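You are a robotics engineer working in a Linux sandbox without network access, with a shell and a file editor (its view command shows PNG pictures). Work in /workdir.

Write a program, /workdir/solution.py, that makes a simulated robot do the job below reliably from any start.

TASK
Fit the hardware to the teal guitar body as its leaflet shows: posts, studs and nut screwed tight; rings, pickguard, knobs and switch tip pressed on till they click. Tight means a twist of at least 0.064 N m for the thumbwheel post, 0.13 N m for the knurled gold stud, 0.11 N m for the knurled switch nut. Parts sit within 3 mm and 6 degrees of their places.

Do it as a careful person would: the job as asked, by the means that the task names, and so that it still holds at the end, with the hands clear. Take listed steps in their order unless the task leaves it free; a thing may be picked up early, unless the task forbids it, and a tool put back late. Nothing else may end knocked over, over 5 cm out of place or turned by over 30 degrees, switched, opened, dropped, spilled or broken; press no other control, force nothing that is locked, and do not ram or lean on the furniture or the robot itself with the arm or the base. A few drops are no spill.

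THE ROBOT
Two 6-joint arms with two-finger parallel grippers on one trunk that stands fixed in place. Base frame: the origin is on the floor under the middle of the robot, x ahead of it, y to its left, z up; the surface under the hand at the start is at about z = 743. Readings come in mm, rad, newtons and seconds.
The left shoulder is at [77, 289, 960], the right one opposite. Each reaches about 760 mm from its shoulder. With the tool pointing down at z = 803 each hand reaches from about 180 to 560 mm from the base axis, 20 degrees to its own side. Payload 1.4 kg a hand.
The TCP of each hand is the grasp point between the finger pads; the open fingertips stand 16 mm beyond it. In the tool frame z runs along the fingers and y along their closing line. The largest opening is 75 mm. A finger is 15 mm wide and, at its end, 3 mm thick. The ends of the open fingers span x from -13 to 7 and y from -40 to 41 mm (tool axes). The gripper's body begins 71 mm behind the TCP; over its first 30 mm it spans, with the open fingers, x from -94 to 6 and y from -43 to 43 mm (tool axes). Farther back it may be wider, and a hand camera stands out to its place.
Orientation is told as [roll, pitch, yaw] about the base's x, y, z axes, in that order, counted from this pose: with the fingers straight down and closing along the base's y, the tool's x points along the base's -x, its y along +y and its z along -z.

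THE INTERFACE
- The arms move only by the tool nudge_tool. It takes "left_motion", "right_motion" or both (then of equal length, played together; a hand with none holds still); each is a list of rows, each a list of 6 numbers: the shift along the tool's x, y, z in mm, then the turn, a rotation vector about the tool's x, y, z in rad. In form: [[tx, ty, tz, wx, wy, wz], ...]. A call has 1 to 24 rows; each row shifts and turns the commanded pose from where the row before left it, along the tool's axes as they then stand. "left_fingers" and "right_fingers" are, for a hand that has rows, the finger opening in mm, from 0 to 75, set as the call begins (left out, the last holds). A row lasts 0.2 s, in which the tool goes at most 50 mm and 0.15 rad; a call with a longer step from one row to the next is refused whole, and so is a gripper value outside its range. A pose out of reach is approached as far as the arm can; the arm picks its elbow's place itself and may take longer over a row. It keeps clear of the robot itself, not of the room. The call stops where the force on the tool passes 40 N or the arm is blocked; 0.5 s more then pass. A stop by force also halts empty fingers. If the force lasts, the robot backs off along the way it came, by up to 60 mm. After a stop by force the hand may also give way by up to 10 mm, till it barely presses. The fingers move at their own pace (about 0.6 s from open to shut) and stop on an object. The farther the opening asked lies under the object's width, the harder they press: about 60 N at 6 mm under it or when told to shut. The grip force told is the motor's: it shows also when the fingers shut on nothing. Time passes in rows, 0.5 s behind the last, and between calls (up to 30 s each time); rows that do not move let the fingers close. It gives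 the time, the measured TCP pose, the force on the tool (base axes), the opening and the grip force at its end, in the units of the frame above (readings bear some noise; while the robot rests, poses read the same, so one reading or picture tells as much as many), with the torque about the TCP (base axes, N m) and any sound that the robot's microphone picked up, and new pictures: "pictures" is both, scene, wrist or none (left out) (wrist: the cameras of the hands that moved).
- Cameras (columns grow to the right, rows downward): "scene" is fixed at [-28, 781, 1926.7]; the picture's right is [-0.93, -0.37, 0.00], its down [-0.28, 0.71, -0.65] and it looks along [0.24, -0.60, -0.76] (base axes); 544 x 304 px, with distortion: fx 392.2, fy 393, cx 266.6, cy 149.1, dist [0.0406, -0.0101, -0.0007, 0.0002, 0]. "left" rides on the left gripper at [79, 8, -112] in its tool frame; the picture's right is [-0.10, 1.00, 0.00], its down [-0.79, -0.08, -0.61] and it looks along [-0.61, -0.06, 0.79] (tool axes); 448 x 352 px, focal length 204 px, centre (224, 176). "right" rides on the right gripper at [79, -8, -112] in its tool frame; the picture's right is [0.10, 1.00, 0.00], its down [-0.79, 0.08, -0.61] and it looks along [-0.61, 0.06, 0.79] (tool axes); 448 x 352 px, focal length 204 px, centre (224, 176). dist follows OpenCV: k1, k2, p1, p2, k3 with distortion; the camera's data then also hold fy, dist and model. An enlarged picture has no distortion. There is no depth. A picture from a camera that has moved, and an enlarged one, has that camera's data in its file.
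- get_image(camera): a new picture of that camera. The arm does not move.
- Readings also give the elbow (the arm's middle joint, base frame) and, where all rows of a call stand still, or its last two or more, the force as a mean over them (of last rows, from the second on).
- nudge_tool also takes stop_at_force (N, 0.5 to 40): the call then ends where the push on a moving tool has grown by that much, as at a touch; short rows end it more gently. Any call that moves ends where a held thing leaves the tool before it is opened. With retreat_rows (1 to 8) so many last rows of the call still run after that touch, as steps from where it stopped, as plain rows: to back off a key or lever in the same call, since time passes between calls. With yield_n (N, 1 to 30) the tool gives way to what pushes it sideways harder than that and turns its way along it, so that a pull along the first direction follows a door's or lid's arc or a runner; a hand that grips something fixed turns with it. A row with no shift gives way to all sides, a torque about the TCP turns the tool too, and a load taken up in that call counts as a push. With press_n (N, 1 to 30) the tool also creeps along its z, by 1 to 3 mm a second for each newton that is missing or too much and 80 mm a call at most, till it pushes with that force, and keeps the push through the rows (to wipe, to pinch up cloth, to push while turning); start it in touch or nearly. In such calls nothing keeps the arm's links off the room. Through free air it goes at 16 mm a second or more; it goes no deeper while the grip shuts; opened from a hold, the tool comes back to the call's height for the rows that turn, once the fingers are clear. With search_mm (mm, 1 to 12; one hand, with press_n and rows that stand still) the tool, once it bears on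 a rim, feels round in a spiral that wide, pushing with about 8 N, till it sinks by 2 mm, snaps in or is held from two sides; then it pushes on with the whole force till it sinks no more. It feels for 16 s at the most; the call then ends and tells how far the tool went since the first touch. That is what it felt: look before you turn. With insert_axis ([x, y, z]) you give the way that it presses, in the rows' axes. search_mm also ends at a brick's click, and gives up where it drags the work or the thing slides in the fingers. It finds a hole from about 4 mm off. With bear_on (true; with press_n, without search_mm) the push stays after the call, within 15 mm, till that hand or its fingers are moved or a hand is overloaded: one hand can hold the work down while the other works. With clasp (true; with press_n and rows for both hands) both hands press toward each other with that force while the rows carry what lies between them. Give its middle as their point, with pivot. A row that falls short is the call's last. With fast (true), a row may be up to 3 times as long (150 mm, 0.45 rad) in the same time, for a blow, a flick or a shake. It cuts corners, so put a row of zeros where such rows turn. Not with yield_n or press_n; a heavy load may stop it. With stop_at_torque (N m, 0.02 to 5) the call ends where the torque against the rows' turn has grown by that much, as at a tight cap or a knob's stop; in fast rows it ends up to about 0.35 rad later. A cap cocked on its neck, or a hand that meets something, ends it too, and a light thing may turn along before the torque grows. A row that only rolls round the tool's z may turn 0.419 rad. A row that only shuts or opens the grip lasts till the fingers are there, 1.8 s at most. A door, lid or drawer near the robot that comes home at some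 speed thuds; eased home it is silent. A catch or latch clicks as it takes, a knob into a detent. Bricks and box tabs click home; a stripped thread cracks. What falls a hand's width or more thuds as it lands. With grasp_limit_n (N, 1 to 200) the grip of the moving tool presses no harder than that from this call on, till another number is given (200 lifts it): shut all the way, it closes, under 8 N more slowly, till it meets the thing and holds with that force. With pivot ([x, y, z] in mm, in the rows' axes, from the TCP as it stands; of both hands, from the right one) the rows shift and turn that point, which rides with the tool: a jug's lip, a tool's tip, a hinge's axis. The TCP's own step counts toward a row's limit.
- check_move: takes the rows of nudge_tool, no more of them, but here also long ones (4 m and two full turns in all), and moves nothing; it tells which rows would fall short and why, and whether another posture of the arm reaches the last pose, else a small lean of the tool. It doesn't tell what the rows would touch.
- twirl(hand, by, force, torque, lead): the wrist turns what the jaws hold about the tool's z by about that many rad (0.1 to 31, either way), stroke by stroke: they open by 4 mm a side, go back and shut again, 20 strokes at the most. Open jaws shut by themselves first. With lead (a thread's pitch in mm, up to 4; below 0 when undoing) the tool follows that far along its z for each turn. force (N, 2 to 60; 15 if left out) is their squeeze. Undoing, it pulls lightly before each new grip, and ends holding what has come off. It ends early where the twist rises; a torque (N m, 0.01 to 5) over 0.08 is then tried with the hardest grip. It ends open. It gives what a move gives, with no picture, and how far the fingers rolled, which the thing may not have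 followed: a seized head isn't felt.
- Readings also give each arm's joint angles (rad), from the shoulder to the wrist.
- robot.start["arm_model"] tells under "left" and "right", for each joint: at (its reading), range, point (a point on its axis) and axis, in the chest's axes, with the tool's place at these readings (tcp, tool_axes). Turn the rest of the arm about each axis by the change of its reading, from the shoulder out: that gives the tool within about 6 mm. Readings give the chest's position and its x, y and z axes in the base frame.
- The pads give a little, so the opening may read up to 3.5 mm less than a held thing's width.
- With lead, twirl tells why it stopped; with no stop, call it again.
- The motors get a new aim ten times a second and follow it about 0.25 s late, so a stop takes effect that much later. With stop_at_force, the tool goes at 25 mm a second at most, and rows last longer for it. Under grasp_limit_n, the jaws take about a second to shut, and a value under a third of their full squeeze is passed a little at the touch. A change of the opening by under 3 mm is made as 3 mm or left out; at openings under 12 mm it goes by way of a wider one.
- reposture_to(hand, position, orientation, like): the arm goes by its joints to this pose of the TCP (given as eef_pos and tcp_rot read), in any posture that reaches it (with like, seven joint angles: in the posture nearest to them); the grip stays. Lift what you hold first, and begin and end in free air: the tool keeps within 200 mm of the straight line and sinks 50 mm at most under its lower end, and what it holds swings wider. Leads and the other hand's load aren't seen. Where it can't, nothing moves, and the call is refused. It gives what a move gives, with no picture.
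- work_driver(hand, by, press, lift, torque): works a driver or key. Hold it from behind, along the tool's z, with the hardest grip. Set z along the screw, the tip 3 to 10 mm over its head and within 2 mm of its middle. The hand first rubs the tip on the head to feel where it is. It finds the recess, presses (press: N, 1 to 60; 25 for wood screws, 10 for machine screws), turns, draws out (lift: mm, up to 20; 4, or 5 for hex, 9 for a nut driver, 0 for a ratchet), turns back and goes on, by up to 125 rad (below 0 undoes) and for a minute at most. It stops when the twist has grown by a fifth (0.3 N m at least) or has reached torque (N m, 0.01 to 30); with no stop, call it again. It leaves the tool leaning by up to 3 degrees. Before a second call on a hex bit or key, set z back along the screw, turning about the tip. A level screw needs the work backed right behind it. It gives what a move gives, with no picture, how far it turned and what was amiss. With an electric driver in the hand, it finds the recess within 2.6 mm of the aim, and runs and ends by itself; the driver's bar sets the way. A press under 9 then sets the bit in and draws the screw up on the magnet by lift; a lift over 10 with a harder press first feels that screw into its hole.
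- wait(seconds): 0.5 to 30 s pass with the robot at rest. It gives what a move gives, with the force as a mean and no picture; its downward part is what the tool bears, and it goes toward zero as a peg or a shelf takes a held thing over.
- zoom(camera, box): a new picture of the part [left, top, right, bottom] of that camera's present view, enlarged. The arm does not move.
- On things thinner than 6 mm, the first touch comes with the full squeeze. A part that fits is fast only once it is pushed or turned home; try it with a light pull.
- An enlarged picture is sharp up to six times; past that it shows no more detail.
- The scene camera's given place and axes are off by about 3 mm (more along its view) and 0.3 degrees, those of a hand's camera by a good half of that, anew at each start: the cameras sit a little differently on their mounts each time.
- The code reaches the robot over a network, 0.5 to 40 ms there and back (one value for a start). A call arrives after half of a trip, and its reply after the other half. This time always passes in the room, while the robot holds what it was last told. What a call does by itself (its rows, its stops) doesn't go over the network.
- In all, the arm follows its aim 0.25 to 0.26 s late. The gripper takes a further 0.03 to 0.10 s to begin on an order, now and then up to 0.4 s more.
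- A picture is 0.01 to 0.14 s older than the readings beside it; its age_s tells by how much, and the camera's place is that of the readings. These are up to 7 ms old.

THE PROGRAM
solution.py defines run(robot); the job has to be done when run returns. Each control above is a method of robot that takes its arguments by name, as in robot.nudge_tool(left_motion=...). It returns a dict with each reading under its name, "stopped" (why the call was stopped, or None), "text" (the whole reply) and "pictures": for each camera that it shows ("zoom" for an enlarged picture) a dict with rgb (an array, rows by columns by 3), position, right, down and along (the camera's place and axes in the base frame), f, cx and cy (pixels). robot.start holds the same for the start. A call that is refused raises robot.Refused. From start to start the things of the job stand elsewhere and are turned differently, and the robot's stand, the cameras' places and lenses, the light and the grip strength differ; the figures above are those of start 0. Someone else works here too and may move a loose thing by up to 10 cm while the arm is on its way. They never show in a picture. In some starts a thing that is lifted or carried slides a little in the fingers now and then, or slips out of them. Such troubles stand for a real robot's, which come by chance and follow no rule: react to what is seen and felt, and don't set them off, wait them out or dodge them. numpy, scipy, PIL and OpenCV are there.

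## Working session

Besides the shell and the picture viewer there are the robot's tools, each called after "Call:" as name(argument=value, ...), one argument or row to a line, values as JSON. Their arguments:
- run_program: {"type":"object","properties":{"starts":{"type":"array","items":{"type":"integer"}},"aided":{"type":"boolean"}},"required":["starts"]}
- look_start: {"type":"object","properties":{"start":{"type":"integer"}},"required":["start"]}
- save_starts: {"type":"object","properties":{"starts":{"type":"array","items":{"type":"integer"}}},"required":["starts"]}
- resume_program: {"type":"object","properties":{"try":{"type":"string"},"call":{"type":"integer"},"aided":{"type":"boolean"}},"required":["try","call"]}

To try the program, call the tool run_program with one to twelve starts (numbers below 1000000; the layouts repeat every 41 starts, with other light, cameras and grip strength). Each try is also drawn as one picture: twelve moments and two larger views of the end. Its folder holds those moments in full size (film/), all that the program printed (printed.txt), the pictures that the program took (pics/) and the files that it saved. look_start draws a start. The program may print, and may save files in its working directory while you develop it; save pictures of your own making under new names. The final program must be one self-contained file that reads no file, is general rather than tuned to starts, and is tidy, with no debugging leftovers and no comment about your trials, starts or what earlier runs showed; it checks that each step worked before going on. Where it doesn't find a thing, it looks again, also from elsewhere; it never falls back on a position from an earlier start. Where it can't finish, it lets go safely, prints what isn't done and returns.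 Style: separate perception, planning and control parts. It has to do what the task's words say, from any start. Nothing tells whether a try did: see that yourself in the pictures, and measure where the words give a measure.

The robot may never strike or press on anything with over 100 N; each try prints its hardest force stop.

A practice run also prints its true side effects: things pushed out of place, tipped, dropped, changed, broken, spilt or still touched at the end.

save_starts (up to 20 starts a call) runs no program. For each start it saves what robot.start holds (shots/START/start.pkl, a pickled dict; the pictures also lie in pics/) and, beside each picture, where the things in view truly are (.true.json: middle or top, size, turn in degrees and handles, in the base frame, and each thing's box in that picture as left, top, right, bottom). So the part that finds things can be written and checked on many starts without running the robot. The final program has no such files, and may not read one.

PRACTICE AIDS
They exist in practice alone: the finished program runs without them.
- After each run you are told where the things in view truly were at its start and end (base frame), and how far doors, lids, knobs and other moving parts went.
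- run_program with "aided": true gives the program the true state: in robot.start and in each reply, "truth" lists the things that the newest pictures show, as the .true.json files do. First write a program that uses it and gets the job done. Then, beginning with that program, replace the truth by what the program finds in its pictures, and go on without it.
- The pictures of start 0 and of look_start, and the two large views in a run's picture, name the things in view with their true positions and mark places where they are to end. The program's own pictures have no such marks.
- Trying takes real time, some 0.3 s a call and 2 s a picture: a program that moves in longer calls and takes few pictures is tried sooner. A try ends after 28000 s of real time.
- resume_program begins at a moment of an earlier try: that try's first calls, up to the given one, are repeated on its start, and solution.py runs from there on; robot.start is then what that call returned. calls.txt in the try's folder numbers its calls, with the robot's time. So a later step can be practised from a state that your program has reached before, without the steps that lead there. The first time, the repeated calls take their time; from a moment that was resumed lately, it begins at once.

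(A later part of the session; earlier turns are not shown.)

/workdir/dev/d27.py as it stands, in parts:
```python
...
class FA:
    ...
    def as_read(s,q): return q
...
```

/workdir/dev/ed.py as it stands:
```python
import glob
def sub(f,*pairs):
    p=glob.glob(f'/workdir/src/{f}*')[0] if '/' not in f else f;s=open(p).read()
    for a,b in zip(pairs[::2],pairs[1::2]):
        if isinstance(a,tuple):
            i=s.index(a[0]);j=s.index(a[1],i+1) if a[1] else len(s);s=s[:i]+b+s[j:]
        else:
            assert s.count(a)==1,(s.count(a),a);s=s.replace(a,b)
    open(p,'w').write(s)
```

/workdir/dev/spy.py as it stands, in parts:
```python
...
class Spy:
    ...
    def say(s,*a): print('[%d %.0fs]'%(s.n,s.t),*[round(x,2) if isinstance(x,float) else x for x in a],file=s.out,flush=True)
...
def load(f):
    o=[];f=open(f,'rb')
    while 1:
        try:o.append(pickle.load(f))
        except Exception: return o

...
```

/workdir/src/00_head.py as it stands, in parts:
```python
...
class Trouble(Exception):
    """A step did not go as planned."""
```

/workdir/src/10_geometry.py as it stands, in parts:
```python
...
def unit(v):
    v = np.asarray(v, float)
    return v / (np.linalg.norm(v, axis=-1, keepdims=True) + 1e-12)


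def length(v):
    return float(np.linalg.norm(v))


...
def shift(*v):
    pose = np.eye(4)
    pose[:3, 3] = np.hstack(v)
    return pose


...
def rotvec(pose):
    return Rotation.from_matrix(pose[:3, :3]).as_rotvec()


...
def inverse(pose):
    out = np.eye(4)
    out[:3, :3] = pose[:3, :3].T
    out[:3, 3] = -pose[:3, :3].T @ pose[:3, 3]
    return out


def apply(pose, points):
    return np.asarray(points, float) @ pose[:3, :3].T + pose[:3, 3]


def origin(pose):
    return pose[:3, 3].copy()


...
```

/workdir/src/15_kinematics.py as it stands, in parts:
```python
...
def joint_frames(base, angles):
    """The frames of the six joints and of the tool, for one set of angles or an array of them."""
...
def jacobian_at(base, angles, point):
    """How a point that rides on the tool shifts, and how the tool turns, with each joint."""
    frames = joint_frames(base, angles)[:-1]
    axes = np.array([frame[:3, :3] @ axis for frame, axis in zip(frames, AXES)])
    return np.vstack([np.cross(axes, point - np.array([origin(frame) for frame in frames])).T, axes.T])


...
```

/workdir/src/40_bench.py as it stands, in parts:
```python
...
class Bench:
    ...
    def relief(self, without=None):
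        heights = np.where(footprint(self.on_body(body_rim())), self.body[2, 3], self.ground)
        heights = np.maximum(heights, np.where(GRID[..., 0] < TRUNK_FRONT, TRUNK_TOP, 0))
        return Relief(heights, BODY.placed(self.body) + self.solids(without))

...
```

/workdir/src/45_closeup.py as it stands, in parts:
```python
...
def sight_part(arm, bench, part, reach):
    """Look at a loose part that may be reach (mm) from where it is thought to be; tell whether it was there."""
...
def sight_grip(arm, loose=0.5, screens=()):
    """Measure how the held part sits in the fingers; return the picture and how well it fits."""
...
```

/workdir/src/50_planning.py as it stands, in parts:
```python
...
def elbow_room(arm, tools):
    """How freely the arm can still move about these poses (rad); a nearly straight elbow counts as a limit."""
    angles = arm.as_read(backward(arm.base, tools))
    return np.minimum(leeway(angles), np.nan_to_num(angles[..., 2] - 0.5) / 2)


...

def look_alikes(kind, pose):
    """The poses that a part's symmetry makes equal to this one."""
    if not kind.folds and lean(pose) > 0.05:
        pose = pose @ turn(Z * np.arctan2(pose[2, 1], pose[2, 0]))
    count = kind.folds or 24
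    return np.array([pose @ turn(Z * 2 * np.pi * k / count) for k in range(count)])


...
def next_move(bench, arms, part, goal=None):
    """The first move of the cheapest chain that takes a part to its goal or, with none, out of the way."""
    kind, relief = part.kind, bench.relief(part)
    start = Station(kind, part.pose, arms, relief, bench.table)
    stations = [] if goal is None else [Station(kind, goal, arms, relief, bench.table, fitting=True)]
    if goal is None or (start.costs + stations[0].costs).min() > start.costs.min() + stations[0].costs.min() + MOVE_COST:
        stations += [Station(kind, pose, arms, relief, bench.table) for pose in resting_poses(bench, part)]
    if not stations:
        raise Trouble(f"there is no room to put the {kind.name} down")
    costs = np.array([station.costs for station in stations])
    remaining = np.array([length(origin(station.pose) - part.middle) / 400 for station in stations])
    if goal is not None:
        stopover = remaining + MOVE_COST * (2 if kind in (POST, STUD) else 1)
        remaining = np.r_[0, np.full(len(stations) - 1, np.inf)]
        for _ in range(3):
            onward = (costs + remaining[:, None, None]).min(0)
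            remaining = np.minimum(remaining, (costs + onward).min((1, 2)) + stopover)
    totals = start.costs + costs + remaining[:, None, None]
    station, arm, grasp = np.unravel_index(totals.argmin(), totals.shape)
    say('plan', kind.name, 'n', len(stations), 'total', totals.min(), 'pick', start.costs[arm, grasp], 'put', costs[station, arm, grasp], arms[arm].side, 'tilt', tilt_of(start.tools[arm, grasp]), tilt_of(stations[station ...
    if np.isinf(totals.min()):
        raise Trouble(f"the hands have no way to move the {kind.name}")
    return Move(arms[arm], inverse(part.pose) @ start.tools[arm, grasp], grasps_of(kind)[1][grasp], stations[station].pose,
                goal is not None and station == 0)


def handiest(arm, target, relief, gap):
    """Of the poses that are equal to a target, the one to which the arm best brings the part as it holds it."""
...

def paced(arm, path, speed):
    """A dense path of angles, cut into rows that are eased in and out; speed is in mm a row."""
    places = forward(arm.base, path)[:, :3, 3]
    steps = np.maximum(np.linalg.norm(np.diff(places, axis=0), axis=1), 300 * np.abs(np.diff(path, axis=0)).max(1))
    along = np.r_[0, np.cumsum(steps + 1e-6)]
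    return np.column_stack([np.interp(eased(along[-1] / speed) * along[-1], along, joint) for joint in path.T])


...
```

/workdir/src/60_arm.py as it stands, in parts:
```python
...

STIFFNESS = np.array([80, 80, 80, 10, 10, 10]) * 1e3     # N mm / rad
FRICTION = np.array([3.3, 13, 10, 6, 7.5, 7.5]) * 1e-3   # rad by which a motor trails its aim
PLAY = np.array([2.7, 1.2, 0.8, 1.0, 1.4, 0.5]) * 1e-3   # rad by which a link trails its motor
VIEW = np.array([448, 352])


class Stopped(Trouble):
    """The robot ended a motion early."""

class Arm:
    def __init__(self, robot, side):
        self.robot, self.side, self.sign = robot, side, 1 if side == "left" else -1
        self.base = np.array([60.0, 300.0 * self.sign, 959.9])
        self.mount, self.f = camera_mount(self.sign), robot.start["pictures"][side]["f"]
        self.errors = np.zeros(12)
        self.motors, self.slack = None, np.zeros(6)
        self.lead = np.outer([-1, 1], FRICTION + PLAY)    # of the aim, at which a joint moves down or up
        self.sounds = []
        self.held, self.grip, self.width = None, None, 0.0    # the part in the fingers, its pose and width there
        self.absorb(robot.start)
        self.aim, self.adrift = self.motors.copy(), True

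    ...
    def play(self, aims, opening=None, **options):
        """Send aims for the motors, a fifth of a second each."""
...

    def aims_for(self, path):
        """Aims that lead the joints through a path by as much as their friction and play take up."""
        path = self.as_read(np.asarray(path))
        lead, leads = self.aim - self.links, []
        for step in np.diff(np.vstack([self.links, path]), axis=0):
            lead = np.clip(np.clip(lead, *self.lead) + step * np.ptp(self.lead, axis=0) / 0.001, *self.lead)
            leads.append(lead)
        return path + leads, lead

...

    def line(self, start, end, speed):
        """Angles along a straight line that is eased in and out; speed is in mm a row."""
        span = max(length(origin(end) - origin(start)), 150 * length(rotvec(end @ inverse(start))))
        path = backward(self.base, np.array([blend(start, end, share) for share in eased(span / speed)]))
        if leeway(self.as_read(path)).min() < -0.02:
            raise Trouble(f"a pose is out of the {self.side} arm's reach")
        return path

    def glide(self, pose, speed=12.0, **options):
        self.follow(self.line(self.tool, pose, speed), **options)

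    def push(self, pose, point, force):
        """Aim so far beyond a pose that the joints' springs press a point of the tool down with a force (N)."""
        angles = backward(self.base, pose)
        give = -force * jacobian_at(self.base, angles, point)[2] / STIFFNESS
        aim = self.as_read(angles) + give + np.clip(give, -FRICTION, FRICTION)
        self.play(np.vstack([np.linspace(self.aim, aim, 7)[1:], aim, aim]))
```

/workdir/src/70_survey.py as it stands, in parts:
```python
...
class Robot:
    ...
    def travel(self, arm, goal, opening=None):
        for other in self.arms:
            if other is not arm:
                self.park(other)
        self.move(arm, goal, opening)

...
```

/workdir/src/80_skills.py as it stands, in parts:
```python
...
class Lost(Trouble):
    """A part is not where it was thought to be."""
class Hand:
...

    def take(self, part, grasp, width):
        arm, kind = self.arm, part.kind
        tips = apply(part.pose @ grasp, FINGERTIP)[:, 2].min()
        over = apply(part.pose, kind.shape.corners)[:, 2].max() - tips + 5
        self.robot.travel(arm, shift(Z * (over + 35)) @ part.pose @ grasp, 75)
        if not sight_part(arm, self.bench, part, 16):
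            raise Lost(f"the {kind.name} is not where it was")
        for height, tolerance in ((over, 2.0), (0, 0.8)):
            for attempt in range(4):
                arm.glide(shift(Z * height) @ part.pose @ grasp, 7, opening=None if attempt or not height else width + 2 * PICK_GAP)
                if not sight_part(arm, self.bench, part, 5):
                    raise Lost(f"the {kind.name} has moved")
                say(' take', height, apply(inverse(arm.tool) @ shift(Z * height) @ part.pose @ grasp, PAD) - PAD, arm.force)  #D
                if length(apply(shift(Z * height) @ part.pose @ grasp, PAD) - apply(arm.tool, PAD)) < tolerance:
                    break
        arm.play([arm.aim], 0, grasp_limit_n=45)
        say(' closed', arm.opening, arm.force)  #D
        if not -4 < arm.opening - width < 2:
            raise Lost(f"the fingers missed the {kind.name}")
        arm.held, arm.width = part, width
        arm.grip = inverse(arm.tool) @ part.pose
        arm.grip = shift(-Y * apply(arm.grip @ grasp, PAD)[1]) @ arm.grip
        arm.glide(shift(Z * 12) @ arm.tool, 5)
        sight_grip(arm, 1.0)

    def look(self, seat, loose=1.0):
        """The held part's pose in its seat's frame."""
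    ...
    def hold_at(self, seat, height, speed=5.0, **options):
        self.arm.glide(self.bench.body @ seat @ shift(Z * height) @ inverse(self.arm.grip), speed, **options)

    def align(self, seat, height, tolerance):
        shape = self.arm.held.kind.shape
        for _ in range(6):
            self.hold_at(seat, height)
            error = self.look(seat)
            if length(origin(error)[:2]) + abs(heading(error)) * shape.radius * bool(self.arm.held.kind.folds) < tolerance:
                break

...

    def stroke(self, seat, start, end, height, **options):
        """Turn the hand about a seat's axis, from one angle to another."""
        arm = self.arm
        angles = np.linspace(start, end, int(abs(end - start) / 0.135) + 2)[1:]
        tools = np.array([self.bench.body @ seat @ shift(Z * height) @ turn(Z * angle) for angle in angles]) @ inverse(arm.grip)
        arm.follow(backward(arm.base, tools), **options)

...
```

View /workdir/start0/pics/000_scene.png

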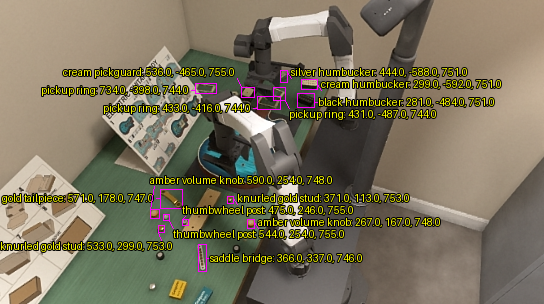

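```bash
cd /workdir; cat src/30_fitting.py src/37_parts.py; cat dev/show.py
```

```text
# =====================================================================================================
# PERCEPTION 1: fitting known shapes to the edges in pictures
# =====================================================================================================

CONTRAST = np.array([[0.25, 0.3, 0.15], [1.1, -1.1, 0.0], [0.4, 0.4, -0.8]], np.float32)


def tones_of(rgb):
    """Logarithmic brightness and hue, in which an edge is as strong in shade as in light."""
    return np.log(rgb + 40) @ CONTRAST.T


def sample(image, pixels):
    """Bilinear look-up at picture coordinates, in which a pixel's middle lies at a half."""
    grid = (np.asarray(pixels, np.float32) - 0.5).reshape(len(pixels), -1, 2)
    values = cv2.remap(image, grid, None, cv2.INTER_LINEAR, borderMode=cv2.BORDER_REPLICATE)
    return values.reshape(pixels.shape[:-1] + image.shape[2:])


class Picture:
    """A picture with its camera; the camera's x is the picture's right, its y down and its z the view."""

    def __init__(self, rgb, f, centre, camera, hand=()):
        self.rgb, self.f, self.centre, self.camera, self.hand = rgb, f, np.asarray(centre, float), camera, list(hand)
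        self.size = np.array(rgb.shape[1::-1])
        self.eye = origin(camera)

    @cached_property
    def smooth(self):
        return cv2.GaussianBlur(self.rgb.astype(np.float32), (0, 0), 0.7)

    @cached_property
    def tones(self):
        return tones_of(self.smooth)

    @cached_property
    def pyramid(self):
        return [cv2.resize(self.rgb, None, fx=0.5 ** k, fy=0.5 ** k, interpolation=cv2.INTER_AREA) for k in range(4)]

    @cached_property
    def clear(self):
        return self.clear_of(self.hand)

    def clear_of(self, solids):
        """Where the solids are not, at a quarter of the size."""
        mask = np.ones(self.size[::-1] // 4, np.float32)
        for solid in solids:
            if self.depth(solid.middle) > 0:
                cv2.fillConvexPoly(mask, cv2.convexHull(np.int32(np.clip(self.project(solid.corners) / 4, -3e3, 3e3))), 0)
        return cv2.erode(mask, None, iterations=1 + int(self.f / 200))

    def depth(self, points):
        return (points - self.eye) @ self.camera[:3, 2]

    def project(self, points):
        local = (points - self.eye) @ self.camera[:3, :3]
        return self.centre + self.f * local[..., :2] / np.maximum(local[..., 2:], 1e-3)

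    def rays(self, pixels):
        flat = (np.asarray(pixels, float) - self.centre) / self.f
        return flat @ self.camera[:3, :2].T + self.camera[:3, 2]

    def on_level(self, pixels, z):
        rays = self.rays(pixels)
        return self.eye + rays * (z - self.eye[2]) / np.minimum(rays[..., 2:], -1e-3)

    def shows(self, points, margin=3):
        pixels = self.project(points)
        return ((pixels > margin) & (pixels < self.size - margin)).all(-1)

    def restaged(self, camera, middle, half, per_px):
        """What a camera in the same place, turned another way, shows of so many mm round a point."""
        size = 2 * np.int32(np.ones(2) * half / per_px)
        local = apply(inverse(camera), middle)
        view = Picture(np.zeros((*size[::-1], 0)), local[2] / per_px, size / 2 - local[:2] / per_px, camera, self.hand)
        points = self.eye + view.rays(np.dstack(np.meshgrid(*[np.arange(n) + 0.5 for n in size])))
        pixels = np.clip(self.project(points), -1e4, 1e4)
        level = int(np.clip(np.log2(self.f / max(self.depth(middle), 50) * per_px) + 0.3, 0, 3))
        view.rgb = sample(self.pyramid[level], pixels / 2 ** level)
        view.filled = self.shows(points, 0) & (sample(self.clear, pixels / 4) > 0.5)
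        return view

    def from_above(self, middle, half, per_px):
        return self.restaged(shift(self.eye) @ np.diag([1.0, -1, -1, 1]), middle, half, per_px)

    def toward(self, middle, half, per_px):
        camera = turn_about(self.eye, swing(self.camera[:3, 2], middle - self.eye)) @ self.camera
        return self.restaged(camera, middle, half, per_px)

    def across(self, points, tangents):
        """Where edge points lie in the picture, and the directions across the edges there."""
        pixels = self.project(points)
        return pixels, unit(self.project(points + 0.1 * tangents) - pixels) @ [[0, -1], [1, 0]]


def pieced_together(whole, tiles):
    """One picture from enlarged parts of a view, each brought to the exposure of the whole."""
    zoom = tiles[0].f / whole.f
    low = max((tile.size[1] - tile.centre[1]) / zoom for tile in tiles) + whole.centre[1]
    size = int(whole.size[0] * zoom) // 8 * 8, int(low * zoom) // 8 * 8
    canvas = cv2.resize(whole.rgb, None, fx=zoom, fy=zoom)[:size[1], :size[0]].copy()
    for tile in tiles:
        scale = zoom * whole.f / tile.f
        place = np.c_[scale * np.eye(2), zoom * whole.centre - scale * tile.centre + (scale - 1) / 2]
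        under = cv2.warpAffine(canvas, place, tuple(tile.size.tolist()), flags=cv2.WARP_INVERSE_MAP)
        gain = np.median((under[::6, ::6] + 1.0) / (tile.rgb[::6, ::6] + 1.0), axis=(0, 1))
        cv2.warpAffine(np.uint8(np.clip(tile.rgb * gain, 0, 255)), place, size, canvas, borderMode=cv2.BORDER_TRANSPARENT)
    return Picture(canvas, zoom * whole.f, zoom * whole.centre, whole.camera, whole.hand)


class Sighting:
    """A fitted pose, the share of its outline that the pictures confirm, and how much of it was in view (mm)."""

    def __init__(self, pose, support=0.0, seen=0.0, spread=None):
        self.pose, self.support, self.seen = pose, support, seen
        self.spread = np.full(6, np.inf) if spread is None else spread


def edge_candidates(picture, pixels, normals, reach):
    """Offsets and strengths of the strongest steps in tone along each normal."""
    steps = np.arange(-reach - 2, reach + 3, dtype=float)
    line = pixels[:, None] + steps[None, :, None] * normals[:, None]
    along = (normals @ [[0, 1], [-1, 0]])[:, None]
    left, middle, right = (sample(picture.smooth, line + k * along) for k in (-1.5, 0, 1.5))
    profile = (left + middle + right) / 3
    tones = tones_of(profile)
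    slope = np.linalg.norm((profile[:, 2:] - profile[:, :-2]) @ CONTRAST.T * [2.5, 1, 1], axis=2)
    contrast = np.linalg.norm(tones[:, 3:-1] - tones[:, 1:-3], axis=2)
    askew = np.linalg.norm(tones_of(right) - tones_of(left), axis=2)[:, 2:-2] / 1.5
    before, here, after = slope[:, :-2], slope[:, 1:-1], slope[:, 2:]
    strength = np.where((here >= before) & (here > after), np.maximum(contrast - askew, 0), 0)
    offset = steps[2:-2] + np.clip(0.5 * (before - after) / np.minimum(before - 2 * here + after, -1e-6), -0.5, 0.5)
    best = np.argsort(-strength, axis=1)[:, :4]
    return np.take_along_axis(offset, best, 1), np.take_along_axis(strength, best, 1)


class Matches:
    """The visible edge points of a shape, each with the picture edges found near it."""

    def __init__(self, shape, pose, pictures, screens, reach):
        parts = []
        for picture in pictures:
            points, tangents, sizes = shape.outline_from(pose, picture.eye, [*screens, *picture.hand], picture.shows)
            if len(points):
                pixels, normals = picture.across(points, tangents)
                scale = picture.f / picture.depth(points)
                axes = picture.camera[:3, :3]
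                slopes = (normals @ axes[:, :2].T - np.outer(((pixels - picture.centre) * normals).sum(1) / picture.f,
                                                             axes[:, 2])) * scale[:, None]
                span = np.linalg.norm(picture.project(points + sizes[:, None] * tangents) - pixels, axis=1)
                parts.append((points, slopes, np.minimum(span, 6), sizes, *edge_candidates(picture, pixels, normals, reach)))
        self.count = sum(len(p[0]) for p in parts)
        if self.count:
            self.points, self.slopes, self.span, self.sizes, self.offsets, strengths = map(np.concatenate, zip(*parts))
            self.trust = strengths ** 3 / (strengths ** 3 + 0.035 ** 3)
            self.appeal = self.trust * np.minimum(strengths, 0.3) ** 0.5

    def choose(self, moved, width):
        """For edge points moved so far across (px): the offsets of their likeliest edges, and how well those fit."""
        near = 1 / (1 + ((self.offsets - moved[:, None]) / width) ** 2) ** 2
        pick = np.arange(self.count), np.argmax(self.appeal * np.sqrt(near), axis=1)
        return self.offsets[pick], (self.trust * near)[pick]


def fit(shape, pose, pictures, screens=(), loose=(5.0, 0.1), reaches=(8, 4, 3), anchor=None, pivot=None):
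    """Refine a pose on the pictures' edges.

    loose tells how far the pose may be off the anchor (itself, unless given): mm and rad, as one figure
    each or per base axis, or else a 6 x 6 information matrix. Turns are about the pivot.
    """
    anchor = pose if anchor is None else anchor
    pivot = shape.middle if pivot is None else pivot
    prior = loose if len(loose) == 6 else np.diag(np.r_[np.ones(3) * loose[0], np.ones(3) * loose[1]] ** -2)
    for reach in reaches:
        matches = Matches(shape, pose, pictures, screens, reach)
        if matches.count < 8:
            return Sighting(pose)
        centre = apply(pose, pivot)
        jacobian = np.c_[matches.slopes, np.cross(matches.points - centre, matches.slopes)]
        astray = np.r_[centre - apply(anchor, pivot), rotvec(pose @ inverse(anchor))]
        step = np.zeros(6)
        for width in np.geomspace(reach, max(1.2, reach / 4), 5):
            offsets, weights = matches.choose(jacobian @ step, width)
            weighted = jacobian.T * weights * matches.span / 3
            information = weighted @ jacobian + prior
            step = np.linalg.solve(information, weighted @ offsets - prior @ astray)
        pose = shift(step[:3]) @ turn_about(centre, step[3:]) @ pose
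    support = np.average(matches.choose(jacobian @ step, 2.2)[1], weights=matches.span)
    return Sighting(pose, float(support), float(matches.sizes.sum()), np.sqrt(np.diag(np.linalg.inv(information))))


class EdgeField:
    """How much edge of each direction a picture has near each place, at a reduced scale."""

    def __init__(self, picture, scale):
        self.picture, self.scale = picture, min(scale, 1.0)
        tones = cv2.resize(picture.tones, None, fx=self.scale, fy=self.scale, interpolation=cv2.INTER_AREA)
        gx, gy = (cv2.Scharr(tones, cv2.CV_32F, *d, scale=1 / 16) for d in ((1, 0), (0, 1)))
        xx, xy, yy = (gx * gx).sum(2), (gx * gy).sum(2), (gy * gy).sum(2)
        power = xx + yy
        self.cos = (xx - yy) / (power + 0.07 ** 2)
        self.sin = 2 * xy / (power + 0.07 ** 2)

    def slide(self, shape, pose, screens, reach, colours=None):
        """Slide a shape across the view, by up to reach (mm), to where it matches best: (score, pose)."""
        picture, screens = self.picture, [*screens, *self.picture.hand]
        points, tangents, sizes = shape.outline_from(pose, picture.eye, screens, lambda p: picture.shows(p, -60))
        if len(points) < 8:
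            return -1.0, pose
        pick = np.searchsorted(np.cumsum(sizes), np.linspace(0, sizes.sum(), 152)[1:-1])
        pixels, normals = picture.across(points[pick], tangents[pick])
        per_mm = self.scale * picture.f / np.median(picture.depth(points))
        span = int(reach * per_mm) + 1
        score = (self.gather(self.cos, pixels, normals[:, 0] ** 2 - normals[:, 1] ** 2, span)
                 + self.gather(self.sin, pixels, 2 * normals[:, 0] * normals[:, 1], span)) / len(pick)
        if colours is not None:
            spots, kinds = shape.patches_from(pose, picture.eye, screens)
            for kind in set(kinds):
                chosen = spots[kinds == kind]
                score += 0.4 * self.gather(colours[..., kind], picture.project(chosen), np.ones(len(chosen)), span) / len(spots)
        offsets = (np.arange(-span, span + 1) / span) ** 2
        score -= 0.03 * (offsets[:, None] + offsets[None])
        row, column = np.unravel_index(np.argmax(score), score.shape)
        return float(score[row, column]), shift(picture.camera[:3, :2] @ [column - span, row - span] / per_mm) @ pose

    def gather(self, image, pixels, weights, span):
        pad = 2 * span + 1
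        padded = np.pad(image, pad)
        corner = np.clip(np.floor(pixels * self.scale).astype(int) + pad - span, 0, np.array(padded.shape[::-1]) - pad)
        windows = np.lib.stride_tricks.sliding_window_view(padded, (pad, pad))
        return np.tensordot(weights.astype(np.float32), windows[corner[:, 1], corner[:, 0]], 1)
# =====================================================================================================
# PERCEPTION 3: finding the parts
# =====================================================================================================

# For each colour, its range in redness, blueness and brightness (logarithms, against the table's green).
COLOUR_RANGES = np.array([
    [(-0.08, 0.08), (-0.14, 0.09), (-1.5, 0.6)], [(0.20, 0.37), (-0.17, 0.07), (-0.3, 2)],
    [(0.33, 0.53), (-2.0, -0.42), (-1.3, 2)], [(0.54, 2.0), (-2.0, -0.35), (-1.3, 2)],
    [(0.15, 0.34), (0.04, 0.30), (-4, -0.45)], [(0.15, 0.33), (0.05, 0.30), (-0.1, 2)],
    [(-3, -0.12), (0.10, 2), (-2, 2)]], np.float32)
COLOUR_BLUR = np.array([0.05, 0.08, 0.25], np.float32)


class Palette:
    """Tells colours apart in one picture, whose cast and exposure it takes from the green table."""

    def __init__(self, picture):
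        shades = self.shades(picture.pyramid[2].reshape(-1, 3))
        green = (np.abs(shades[:, :2] + [0.2, 0.24]) < [0.11, 0.15]).all(1)
        usual = np.array([-0.18, -0.23, np.log(125)], np.float32)
        self.green = np.median(shades[green], axis=0) if green.mean() > 0.06 else usual

    @staticmethod
    def shades(rgb):
        return np.concatenate([chroma(rgb), np.log(np.float32(rgb[..., 1:2]) + 8)], -1)

    def __call__(self, rgb):
        """How well each pixel goes with each colour, from 0 to 1."""
        shades = (self.shades(rgb) - self.green)[..., None, :]
        beyond = (shades - np.clip(shades, COLOUR_RANGES[..., 0], COLOUR_RANGES[..., 1])) / COLOUR_BLUR
        likeness = np.exp(-(beyond ** 2).sum(-1))
        likeness[..., CREAM] = np.maximum(likeness[..., CREAM], 0.8 * (rgb[..., :2].min(-1) > 235))
        return likeness


class Find:
    """A part as seen in a picture; its merit tells how well both edges and colours agree."""

    def __init__(self, kind, sighting, picture, palette, screens=()):
        self.kind, self.pose, self.support, self.merit = kind, sighting.pose, sighting.support, 0.0
        self.middle = apply(self.pose, kind.shape.middle)
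        spots, colours = kind.shape.patches_from(self.pose, picture.eye, [*screens, *picture.hand])
        shown = picture.shows(spots)
        self.share = sighting.seen / max(kind.shape.outline_from(self.pose, picture.eye)[2].sum(), 1)
        self.hue = 0.6
        if shown.sum() > 2:
            likeness = palette(sample(picture.smooth, picture.project(spots[shown])))
            self.hue = likeness[np.arange(len(likeness)), colours[shown]].mean()
        self.merit = self.support * (0.55 + 0.45 * min(self.hue / 0.8, 1)) * min(0.5 + self.share / 1.6, 1)


def resting(kind, place, yaw=0.0, tipped=0.0):
    """The pose of a part that rests on a level surface, its middle over a place on it."""
    pose = turn(Z * yaw) @ turn(Y * tipped)
    return shift(place - np.r_[apply(pose, kind.shape.middle)[:2], apply(pose, kind.shape.corners)[:, 2].min()]) @ pose


def locate(kind, guesses, picture, palette, reach, loose, screens=(), tries=1):
    """The best fit of a part from guesses that may be off by reach (mm) across the view."""
    shape = kind.shape
    middle = apply(guesses[0], shape.middle)
    if picture.depth(middle) < 40:
        return Find(kind, Sighting(guesses[0]), picture, palette)
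    grain = 0.35 + shape.radius / 55
    coarse, fine = (picture.toward(middle, shape.radius + reach + 4, per_px) for per_px in (grain, grain / 2))
    field, colours = EdgeField(coarse, 1), palette(coarse.rgb)
    slid = sorted((field.slide(shape, guess, screens, reach, colours) for guess in guesses), key=lambda s: -s[0])
    finds = []
    for _, guess in slid[:tries]:
        sighting = fit(shape, guess, [fine], screens, loose, (6, 3, 2))
        if picture.f / picture.depth(middle) > 2.5 / grain:
            sharp = fit(shape, sighting.pose, [picture], screens, loose, (4, 3), anchor=guess)
            sighting.pose = sharp.pose
        finds.append(Find(kind, sighting, picture, palette, screens))
    return max(finds, key=lambda find: find.merit)


def variations(kind, pose, yaws=(), leans=()):
    """A pose, and others turned about the vertical or leaning all ways."""
    middle = apply(pose, kind.shape.middle)
    turns = [Z * yaw * sign for yaw in yaws for sign in (-1, 1) if kind.folds or lean(pose) > 0.2]
    turns += [np.r_[way, 0] for angle in leans for way in circle(angle, sides=8)]
    return [pose] + [turn_about(middle, vector) @ pose for vector in turns]


def stencil(kind, pose, per_px):
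    """A part's shadow from above as a filter that answers 1 to its colour within and none around."""
    size = 2 * int((kind.shape.radius + 8) / per_px) + 1
    mask = np.zeros((size, size), np.uint8)
    for solid in kind.shape.solids:
        corners = apply(pose, solid.corners)[:, :2] * [1, -1] / per_px + size // 2
        cv2.fillConvexPoly(mask, cv2.convexHull(np.int32(corners.round())), 1)
    rim = cv2.dilate(mask, None, iterations=3) - cv2.dilate(mask, None)
    return np.float32(mask / mask.sum() - 0.7 * rim / rim.sum())


def likely_places(kind, view, colours, allowed, level, tipped):
    """Poses at which the view from above has a patch of a part's colour and outline."""
    per_px = (view.eye[2] - level) / view.f
    paint = np.float32(colours[..., kind.colours].max(-1) * view.filled)
    steps = 1 if not (kind.folds or tipped) else 12 if not kind.folds else 32
    yaws = (np.arange(steps) * 2 * np.pi / steps)[:steps // (kind.folds or 1)]
    scores = np.array([cv2.filter2D(paint, -1, stencil(kind, resting(kind, 0 * Z, yaw, tipped), per_px)) for yaw in yaws])
    best, poses = np.float32(scores.max(0) * allowed), []
    rise = apply(resting(kind, 0 * Z, 0, tipped), kind.shape.middle)[2] * 1.2
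    while len(poses) < 6:
        _, score, _, (column, row) = cv2.minMaxLoc(best)
        if score < 0.27:
            break
        place = view.on_level([column + 0.5, row + 0.5], level + rise) - Z * rise
        poses.append(resting(kind, place, yaws[scores[:, row, column].argmax()], tipped))
        cv2.circle(best, (column, row), int(0.75 * kind.shape.radius / per_px + 3), 0, -1)
    return poses


def search(kinds, picture, level, wanted, screens=(), toppled=False):
    """All that looks like one of these parts on a level; wanted tells for places on it whether to look there."""
    palette = Palette(picture)
    corners = np.clip(picture.on_level([(0, 0), (1, 0), (0, 1), (1, 1)] * picture.size, level), [100, -900, 0], [950, 900, 2e3])
    view = picture.from_above((corners.min(0) + corners.max(0)) / 2, np.ptp(corners, axis=0)[:2] / 2 + 10, 2.0)
    colours = palette(view.rgb)
    allowed = view.filled & wanted(view.on_level(np.dstack(np.meshgrid(*map(np.arange, view.size))), level))
    finds = []
    for kind in kinds:
        for tipped in [0, *kind.lying] if toppled else [0]:
            for pose in likely_places(kind, view, colours, allowed, level, tipped):
                guesses = variations(kind, pose, (0.06, 0.12, 0.2) if kind.folds else (0.25, 0.5, np.pi / 2, np.pi),
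                                     (0.3, 0.6) if toppled and not tipped else ())
                if kind is PICKGUARD:
                    guesses += [shift(unit(picture.eye - origin(pose)) * 15) @ guess for guess in guesses]
                finds.append(locate(kind, guesses, picture, palette, 5 + kind.shape.radius / 6,
                                    ((6, 6, 2), 0.2 if toppled else (0.015, 0.015, 0.2)), screens, 1 + toppled))
    return [find for find in finds if find.merit > 0.45]
"""show.py run from to tags [n] [size]"""
from spy import *; from plot import *
run,a,b,tags=sys.argv[1:5];N=int(sys.argv[5]) if len(sys.argv)>5 else 12;W=int(sys.argv[6]) if len(sys.argv)>6 else 300
D=[d for d in load(glob.glob(f'/workdir/runs/{run}*')[0]+'/pics.pkl') if int(a)<=d['n']<=int(b) and (tags=='all' or d['tag'] in tags.split(','))] if '_' not in run else [d for d in load(f'/workdir/runs/{run}/pics.pkl') if int(a)<=d['n']<=int(b) and (tags=='all' or d['tag'] in tags.split(','))]
if len(D)>N: D=[D[i] for i in np.linspace(0,len(D)-1,N).round().astype(int)]
ims=[]
for d in D:
    p=unpack(d['pic']);it=[]
    if 'kind' in d and d.get('pose') is not None:
        sh=KINDS[d['kind']].shape;r=sh.radius*1.1+9;p=p.toward(apply(d['pose'],sh.middle),r,2*r/W);it=[(sh,d['pose'])]
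    elif d['tag']=='body': it=[(BODY,d['pose'])]
    ims.append(draw(p,[] if os.environ.get('RAW') else it,k=W/p.size[0]))
save(ims,max(1,min(len(ims),1500//W)),labels=['%d %s'%(d['n'],d['tag']) for d in D])
```

```bash
cd /workdir/dev; cat > e1.py <<'EOF'
from ed import sub
sub('60',('STIFFNESS =','VIEW ='),'''STIFFNESS = np.array([80, 80, 80, 10, 10, 10]) * 1e3     # N mm / rad
LAG = np.array([(-4.3, -10, -10, -7, -7.5, -7.5),        # rad by which a motor trails its aim, either way
                (4.3, 7.5, 7, 7, 7.5, 7.5)]) * 1e-3
PLAY = np.array([2.7, 1.2, 0.8, 1.0, 1.4, 0.5]) * 1e-3   # rad by which a link trails its motor
SCATTER = np.array([1.8, 4, 5, 4, 2.5, 2.5]) * 1e-3      # rad by which a joint that moves misses its mark
SHOULDER = np.eye(6)[1]
''',
'''class Arm:
''','''def fewest_joints(jacobian, error):
    """Turns that undo an error with as few joints as will do, since each that moves adds its own scatter."""
    options = []
    for used in (np.arange(1, 64)[:, None] >> np.arange(6)) & 1:
        part = jacobian * used
        step = np.linalg.solve(part.T @ part + 20 * np.eye(6), part.T @ error)
        options.append((16 * length(part @ step - error) ** 2 + length(part * SCATTER) ** 2, step))
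    return min(options, key=lambda option: option[0])[1]


class Arm:
''',
'''        self.lead = np.outer([-1, 1], FRICTION + PLAY)    # of the aim, at which a joint moves down or up
''','''        self.trim = np.zeros((2, 6))    # by which the motors are found to trail more than usual
''',
('    def aims_for','    def line'),'''    def lead_at(self, angles):
        """How far below or above the links the aims must lie to move them; the shoulder's share grows with its load."""
        out = length((origin(joint_frames(self.base, angles)[4]) - self.base)[:2])
        return LAG * (1 + SHOULDER * np.interp(out, (280, 420, 490), (0, 0.6, 1.1))) + np.outer([-1, 1], PLAY) + self.trim

    def learn(self, ways, wanted):
        """Take note of how far the joints that were led down (-1) or up (1) fell short."""
        short = np.clip(wanted - self.links, LAG[0], LAG[1])
        self.trim = np.clip(self.trim + 0.25 * short * (ways == [[-1], [1]]), 0.8 * LAG[0], -0.8 * LAG[0])

    def follow(self, path, opening=None, rest=1, free=True, **options):
        """Move through true joint angles, with aims that lead by as much as friction and play take up."""
        path = self.as_read(np.asarray(path))
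        limits, lead, aims = self.lead_at(path[-1]), self.aim - self.links, []
        for angles, step in zip(path, np.diff(np.vstack([self.links, path]), axis=0)):
            lead = np.clip(np.clip(lead, *limits) + step * np.ptp(limits, axis=0) / 0.001, *limits)
            aims.append(angles + lead)
        self.play(aims + aims[-1:] * rest, opening, **options)
        if free and rest:
            self.learn(np.select(lead == limits, (-1, 1), 0), path[-1])

    def step(self, turns, free=True, rows=1, **options):
        """Turn some joints a little, while the aims of the others rest in the middle of their friction."""
        limits, wanted = self.lead_at(self.motors), self.links + turns
        aim = wanted + np.select([turns < 0, turns > 0], limits, limits.mean(0) - self.slack)
        self.play(np.linspace(aim - turns, aim, rows + 1)[1:], **options)
        if free:
            self.learn(np.sign(turns), wanted)

    def miss(self, pose, point):
        """The shift of a point on the tool, and the turn, that are still lacking to a pose."""
        return np.r_[apply(pose, point) - apply(self.tool, point), rotvec(pose @ inverse(self.tool))]

    def settle(self, pose, point, weights, tries=8):
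        """Close in on a pose till the weighted miss is under 1."""
        for _ in range(tries):
            error = weights @ self.miss(pose, point)
            say('   settle', _, self.miss(pose, point) * [1, 1, 1, 57, 57, 57], length(error))  #D
            if length(error) < 1:
                break
            self.step(fewest_joints(weights @ jacobian_at(self.base, self.angles, apply(self.tool, point)), error))

''',
'np.clip(give, -FRICTION, FRICTION)','np.clip(give, *self.lead_at(angles))')

sub('80',('    def take','    def look'),'''    def hover(self, part, grasp):
        """How far over its grasp the fingers are just clear of a part."""
        return apply(part.pose, part.kind.shape.corners)[:, 2].max() - apply(part.pose @ grasp, FINGERTIP)[:, 2].min() + 6

    def approach(self, part, grasp):
        self.robot.travel(self.arm, within_reach(self.arm, part.pose @ grasp, self.hover(part, grasp) + 30), 75)
        if not sight_part(self.arm, self.bench, part, 16):
            raise Lost(f"the {part.kind.name} is not where it was")

    def take(self, part, grasp, width):
        arm, kind = self.arm, part.kind
        for height, tolerances in ((self.hover(part, grasp), (2, 2, 4)), (0, (1.3, 1.3, 0.8))):
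            weights = np.diag(1 / np.r_[tolerances, 0.04, 0.04, 0.03 if kind.folds else 0.1])
            arm.glide(shift(Z * (height + 1)) @ part.pose @ grasp, 7, opening=width + 2 * PICK_GAP if height else None)
            for _ in range(3):
                arm.settle(shift(Z * height) @ part.pose @ grasp, PAD, weights, 5)
                if not sight_part(arm, self.bench, part, 5):
                    raise Lost(f"the {kind.name} has moved")
                say(' take', height, arm.miss(shift(Z * height) @ part.pose @ grasp, PAD)[:3], arm.force)  #D
                if length(weights @ arm.miss(shift(Z * height) @ part.pose @ grasp, PAD)) < 1.4:
                    break
        arm.play([arm.aim], 0, grasp_limit_n=45)
        say(' closed', arm.opening, arm.force)  #D
        if not -4 < arm.opening - width < 2:
            raise Lost(f"the fingers missed the {kind.name}")
        arm.held, arm.width = part, width
        arm.grip = inverse(arm.tool) @ part.pose
        arm.grip = shift(-Y * apply(arm.grip @ grasp, PAD)[1]) @ arm.grip
        arm.glide(shift(Z * 12) @ arm.tool, 5)
        sight_grip(arm, 1.0)

''',
('    def align','    def stroke'),'''    def fall(self):
        """How the held part's foot shifts, per rad, when the shoulder alone lowers it."""
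        arm = self.arm
        return jacobian_at(arm.base, arm.angles, origin(arm.tool @ arm.grip))[:3] @ SHOULDER

    def aim(self, seat, level, height, tolerance):
        """Hold the part so high over a level that the shoulder alone would lower it onto its seat's axis there."""
        arm, kind = self.arm, self.arm.held.kind
        drift = self.fall() / -self.fall()[2]
        span = kind.shape.radius
        weights = np.diag([1 / tolerance, 1 / tolerance, 1.4 / height, span, span, 0.8 * span / tolerance if kind.folds else 4])
        weights[:2, 2] = drift[:2] / tolerance
        for _ in range(5):
            pose = shift(-drift * height) @ self.bench.body @ seat @ shift(Z * level) @ inverse(arm.grip)
            if length(weights @ arm.miss(pose, origin(arm.grip))) < 1.25:
                break
            arm.settle(pose, origin(arm.grip), weights)
            self.look(seat)

    def bring(self, seat):
        arm, kind = self.arm, self.arm.held.kind
        seat = inverse(self.bench.body) @ handiest(arm, self.bench.body @ seat, self.bench.relief(arm.held), RELEASE_GAP)
        self.robot.travel(arm, self.bench.body @ seat @ shift(Z * (kind.entry + 12)) @ inverse(arm.grip))
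        self.look(seat, 4)
        return seat

    def enter(self, seat, level):
        """Start the held part into its seat."""
        arm = self.arm
        for _ in range(6):
            self.hold_at(seat, level + 4)
            self.look(seat)
            self.aim(seat, level, 2.2, 0.35)
            height = (inverse(self.bench.body @ seat) @ arm.tool @ arm.grip)[2, 3]
            arm.step(SHOULDER * (level - 6 - height) / self.fall()[2], False, 4)
            if self.look(seat)[2, 3] < level - 1.8:
                return
            say(' MISSED')  #D
        raise Trouble(f"the {arm.held.kind.name} does not go in")

''')
sub('50','''def paced(''','''def within_reach(arm, tool, rise):
    """A pose so far over another, or as near to that as the arm reaches."""
    inward = unit(np.r_[(arm.base - origin(tool))[:2], 0])
    poses = np.array([shift(Z * rise + inward * way) @ tool for way in range(0, 60, 3)])
    return poses[np.argmax(np.minimum(elbow_room(arm, poses), 0))]


def paced(''',
'''    if goal is None or (start.costs + stations[0].costs).min() > start.costs.min() + stations[0].costs.min() + MOVE_COST:''',
'''    if goal is None or (start.costs + stations[0].costs).min() >= start.costs.min() + stations[0].costs.min() + MOVE_COST:''')
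EOF
python3 e1.py; cat d27.py; time python3 d27.py ../v/a.png 1 2>&1 | grep plan | sed 's/  */ /g; s/\[ /[/g' | cut -c1-200
```

```text
from spy import *; from plot import *
class FA:
    def __init__(s,side): s.side=side;s.sign=1 if side=='left' else -1;s.base=np.array([60,300.*s.sign,959.9]);s.mount=camera_mount(s.sign)
    def as_read(s,q): return q
ims=[];print(len(FINGER_POINTS),len(BULK_POINTS))
for st in map(int,sys.argv[2:]):
    D=[d for d in load(f'../runs/011_start{st}/pics.pkl') if d['tag']=='survey'];P=[unpack(d['pic']) for d in D];b=Bench(D[0]['G']);t=time.time()
    mat=footprint(b.on_body(oblong(420,290,x=-38)))
    def wanted(Q): return ~mat[cells(Q)]&(apply(inverse(b.body),Q)[...,0]<500)&(Q[...,0]>150)&(Q[...,0]<830)
    F=[f for p in P for f in search(list(KINDS.values()),p,b.table,wanted)];import lib;s0=lib.say;lib.say=lambda*a:0;assign(b.parts,F,.72);lib.say=s0;print(st,time.time()-t,[p.kind.name for p in b.missing])
    if b.missing:
        F+=[f for p in P for f in search({q.kind for q in b.missing},p,b.table,wanted,b.solids(),True)]
        assign(b.missing,[f for f in F if not any(q.pose is not None and overlap(f,q) for q in b.parts)],.5);print(time.time()-t,[p.kind.name for p in b.missing])
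    t=time.time();b.chart(P);h=b.relief().widened(0)-b.table;print('chart',time.time()-t)
    im=cv2.applyColorMap(np.uint8(np.clip(h*3,0,255)),cv2.COLORMAP_TURBO)
    for s in b.free_spots(b.parts[-1]): cv2.circle(im,tuple(int(v) for v in cells(s)[::-1]),2,(255,255,255),-1)
    ims.append(np.ascontiguousarray(im[:50:-1,-60:60:-1]));arms=[FA('left'),FA('right')]
    for part,(k,seat) in zip(b.parts,STEPS):
        t=time.time()
        if part.pose is not None:
            L=[];lib.say=lambda*a:L.append(a)
            try: next_move(b,arms,part,b.body@seat)
            except Trouble as e: print(e)
            lib.say=s0
            if L and L[0][5]>4: say(*L[0],time.time()-t)
        b.record_fitted(part,seat)
save(ims,1,name=sys.argv[1])
plan thumbwheel post n 87 total 13.31 pick 3.09 put 1.95 left tilt 0.69 0.7 from [634.29 198.82 756.61] to 21 [554. 270. 742.28] mins [3.09 inf] [0. 0.] 0.89
plan pickup ring n 97 total 8.24 pick 2.33 put 5.91 right tilt 0.53 0.52 from [631.78 -425.09 747.72] to 0 [372.53 -113.83 787.28] mins [inf 1.82] [2.55 0.7 ] 0.57
plan switch plate n 82 total 6.8 pick 4.49 put 2.32 right tilt -0.35 -0.35 from [351.43 -543.57 745.94] to 0 [461.26 -226.25 787.28] mins [inf 2.13] [12.45 0. ] 0.76
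plan switch nut n 102 total 5.17 pick 0.0 put 0.0 left tilt 0.02 -0.0 from [432.97 244.35 751.79] to 62 [348. 82. 787.28] mins [0. 3.5] [28.6 0.7] 0.98
plan switch tip n 103 total 5.35 pick 0.0 put 0.0 left tilt -0.02 -0.0 from [290.45 396. 755.07] to 56 [240. 168. 742.28] mins [0. inf] [13.31 0.7 ] 0.96
real	0m45.782s
user	0m45.604s
sys	0m0.274s
```

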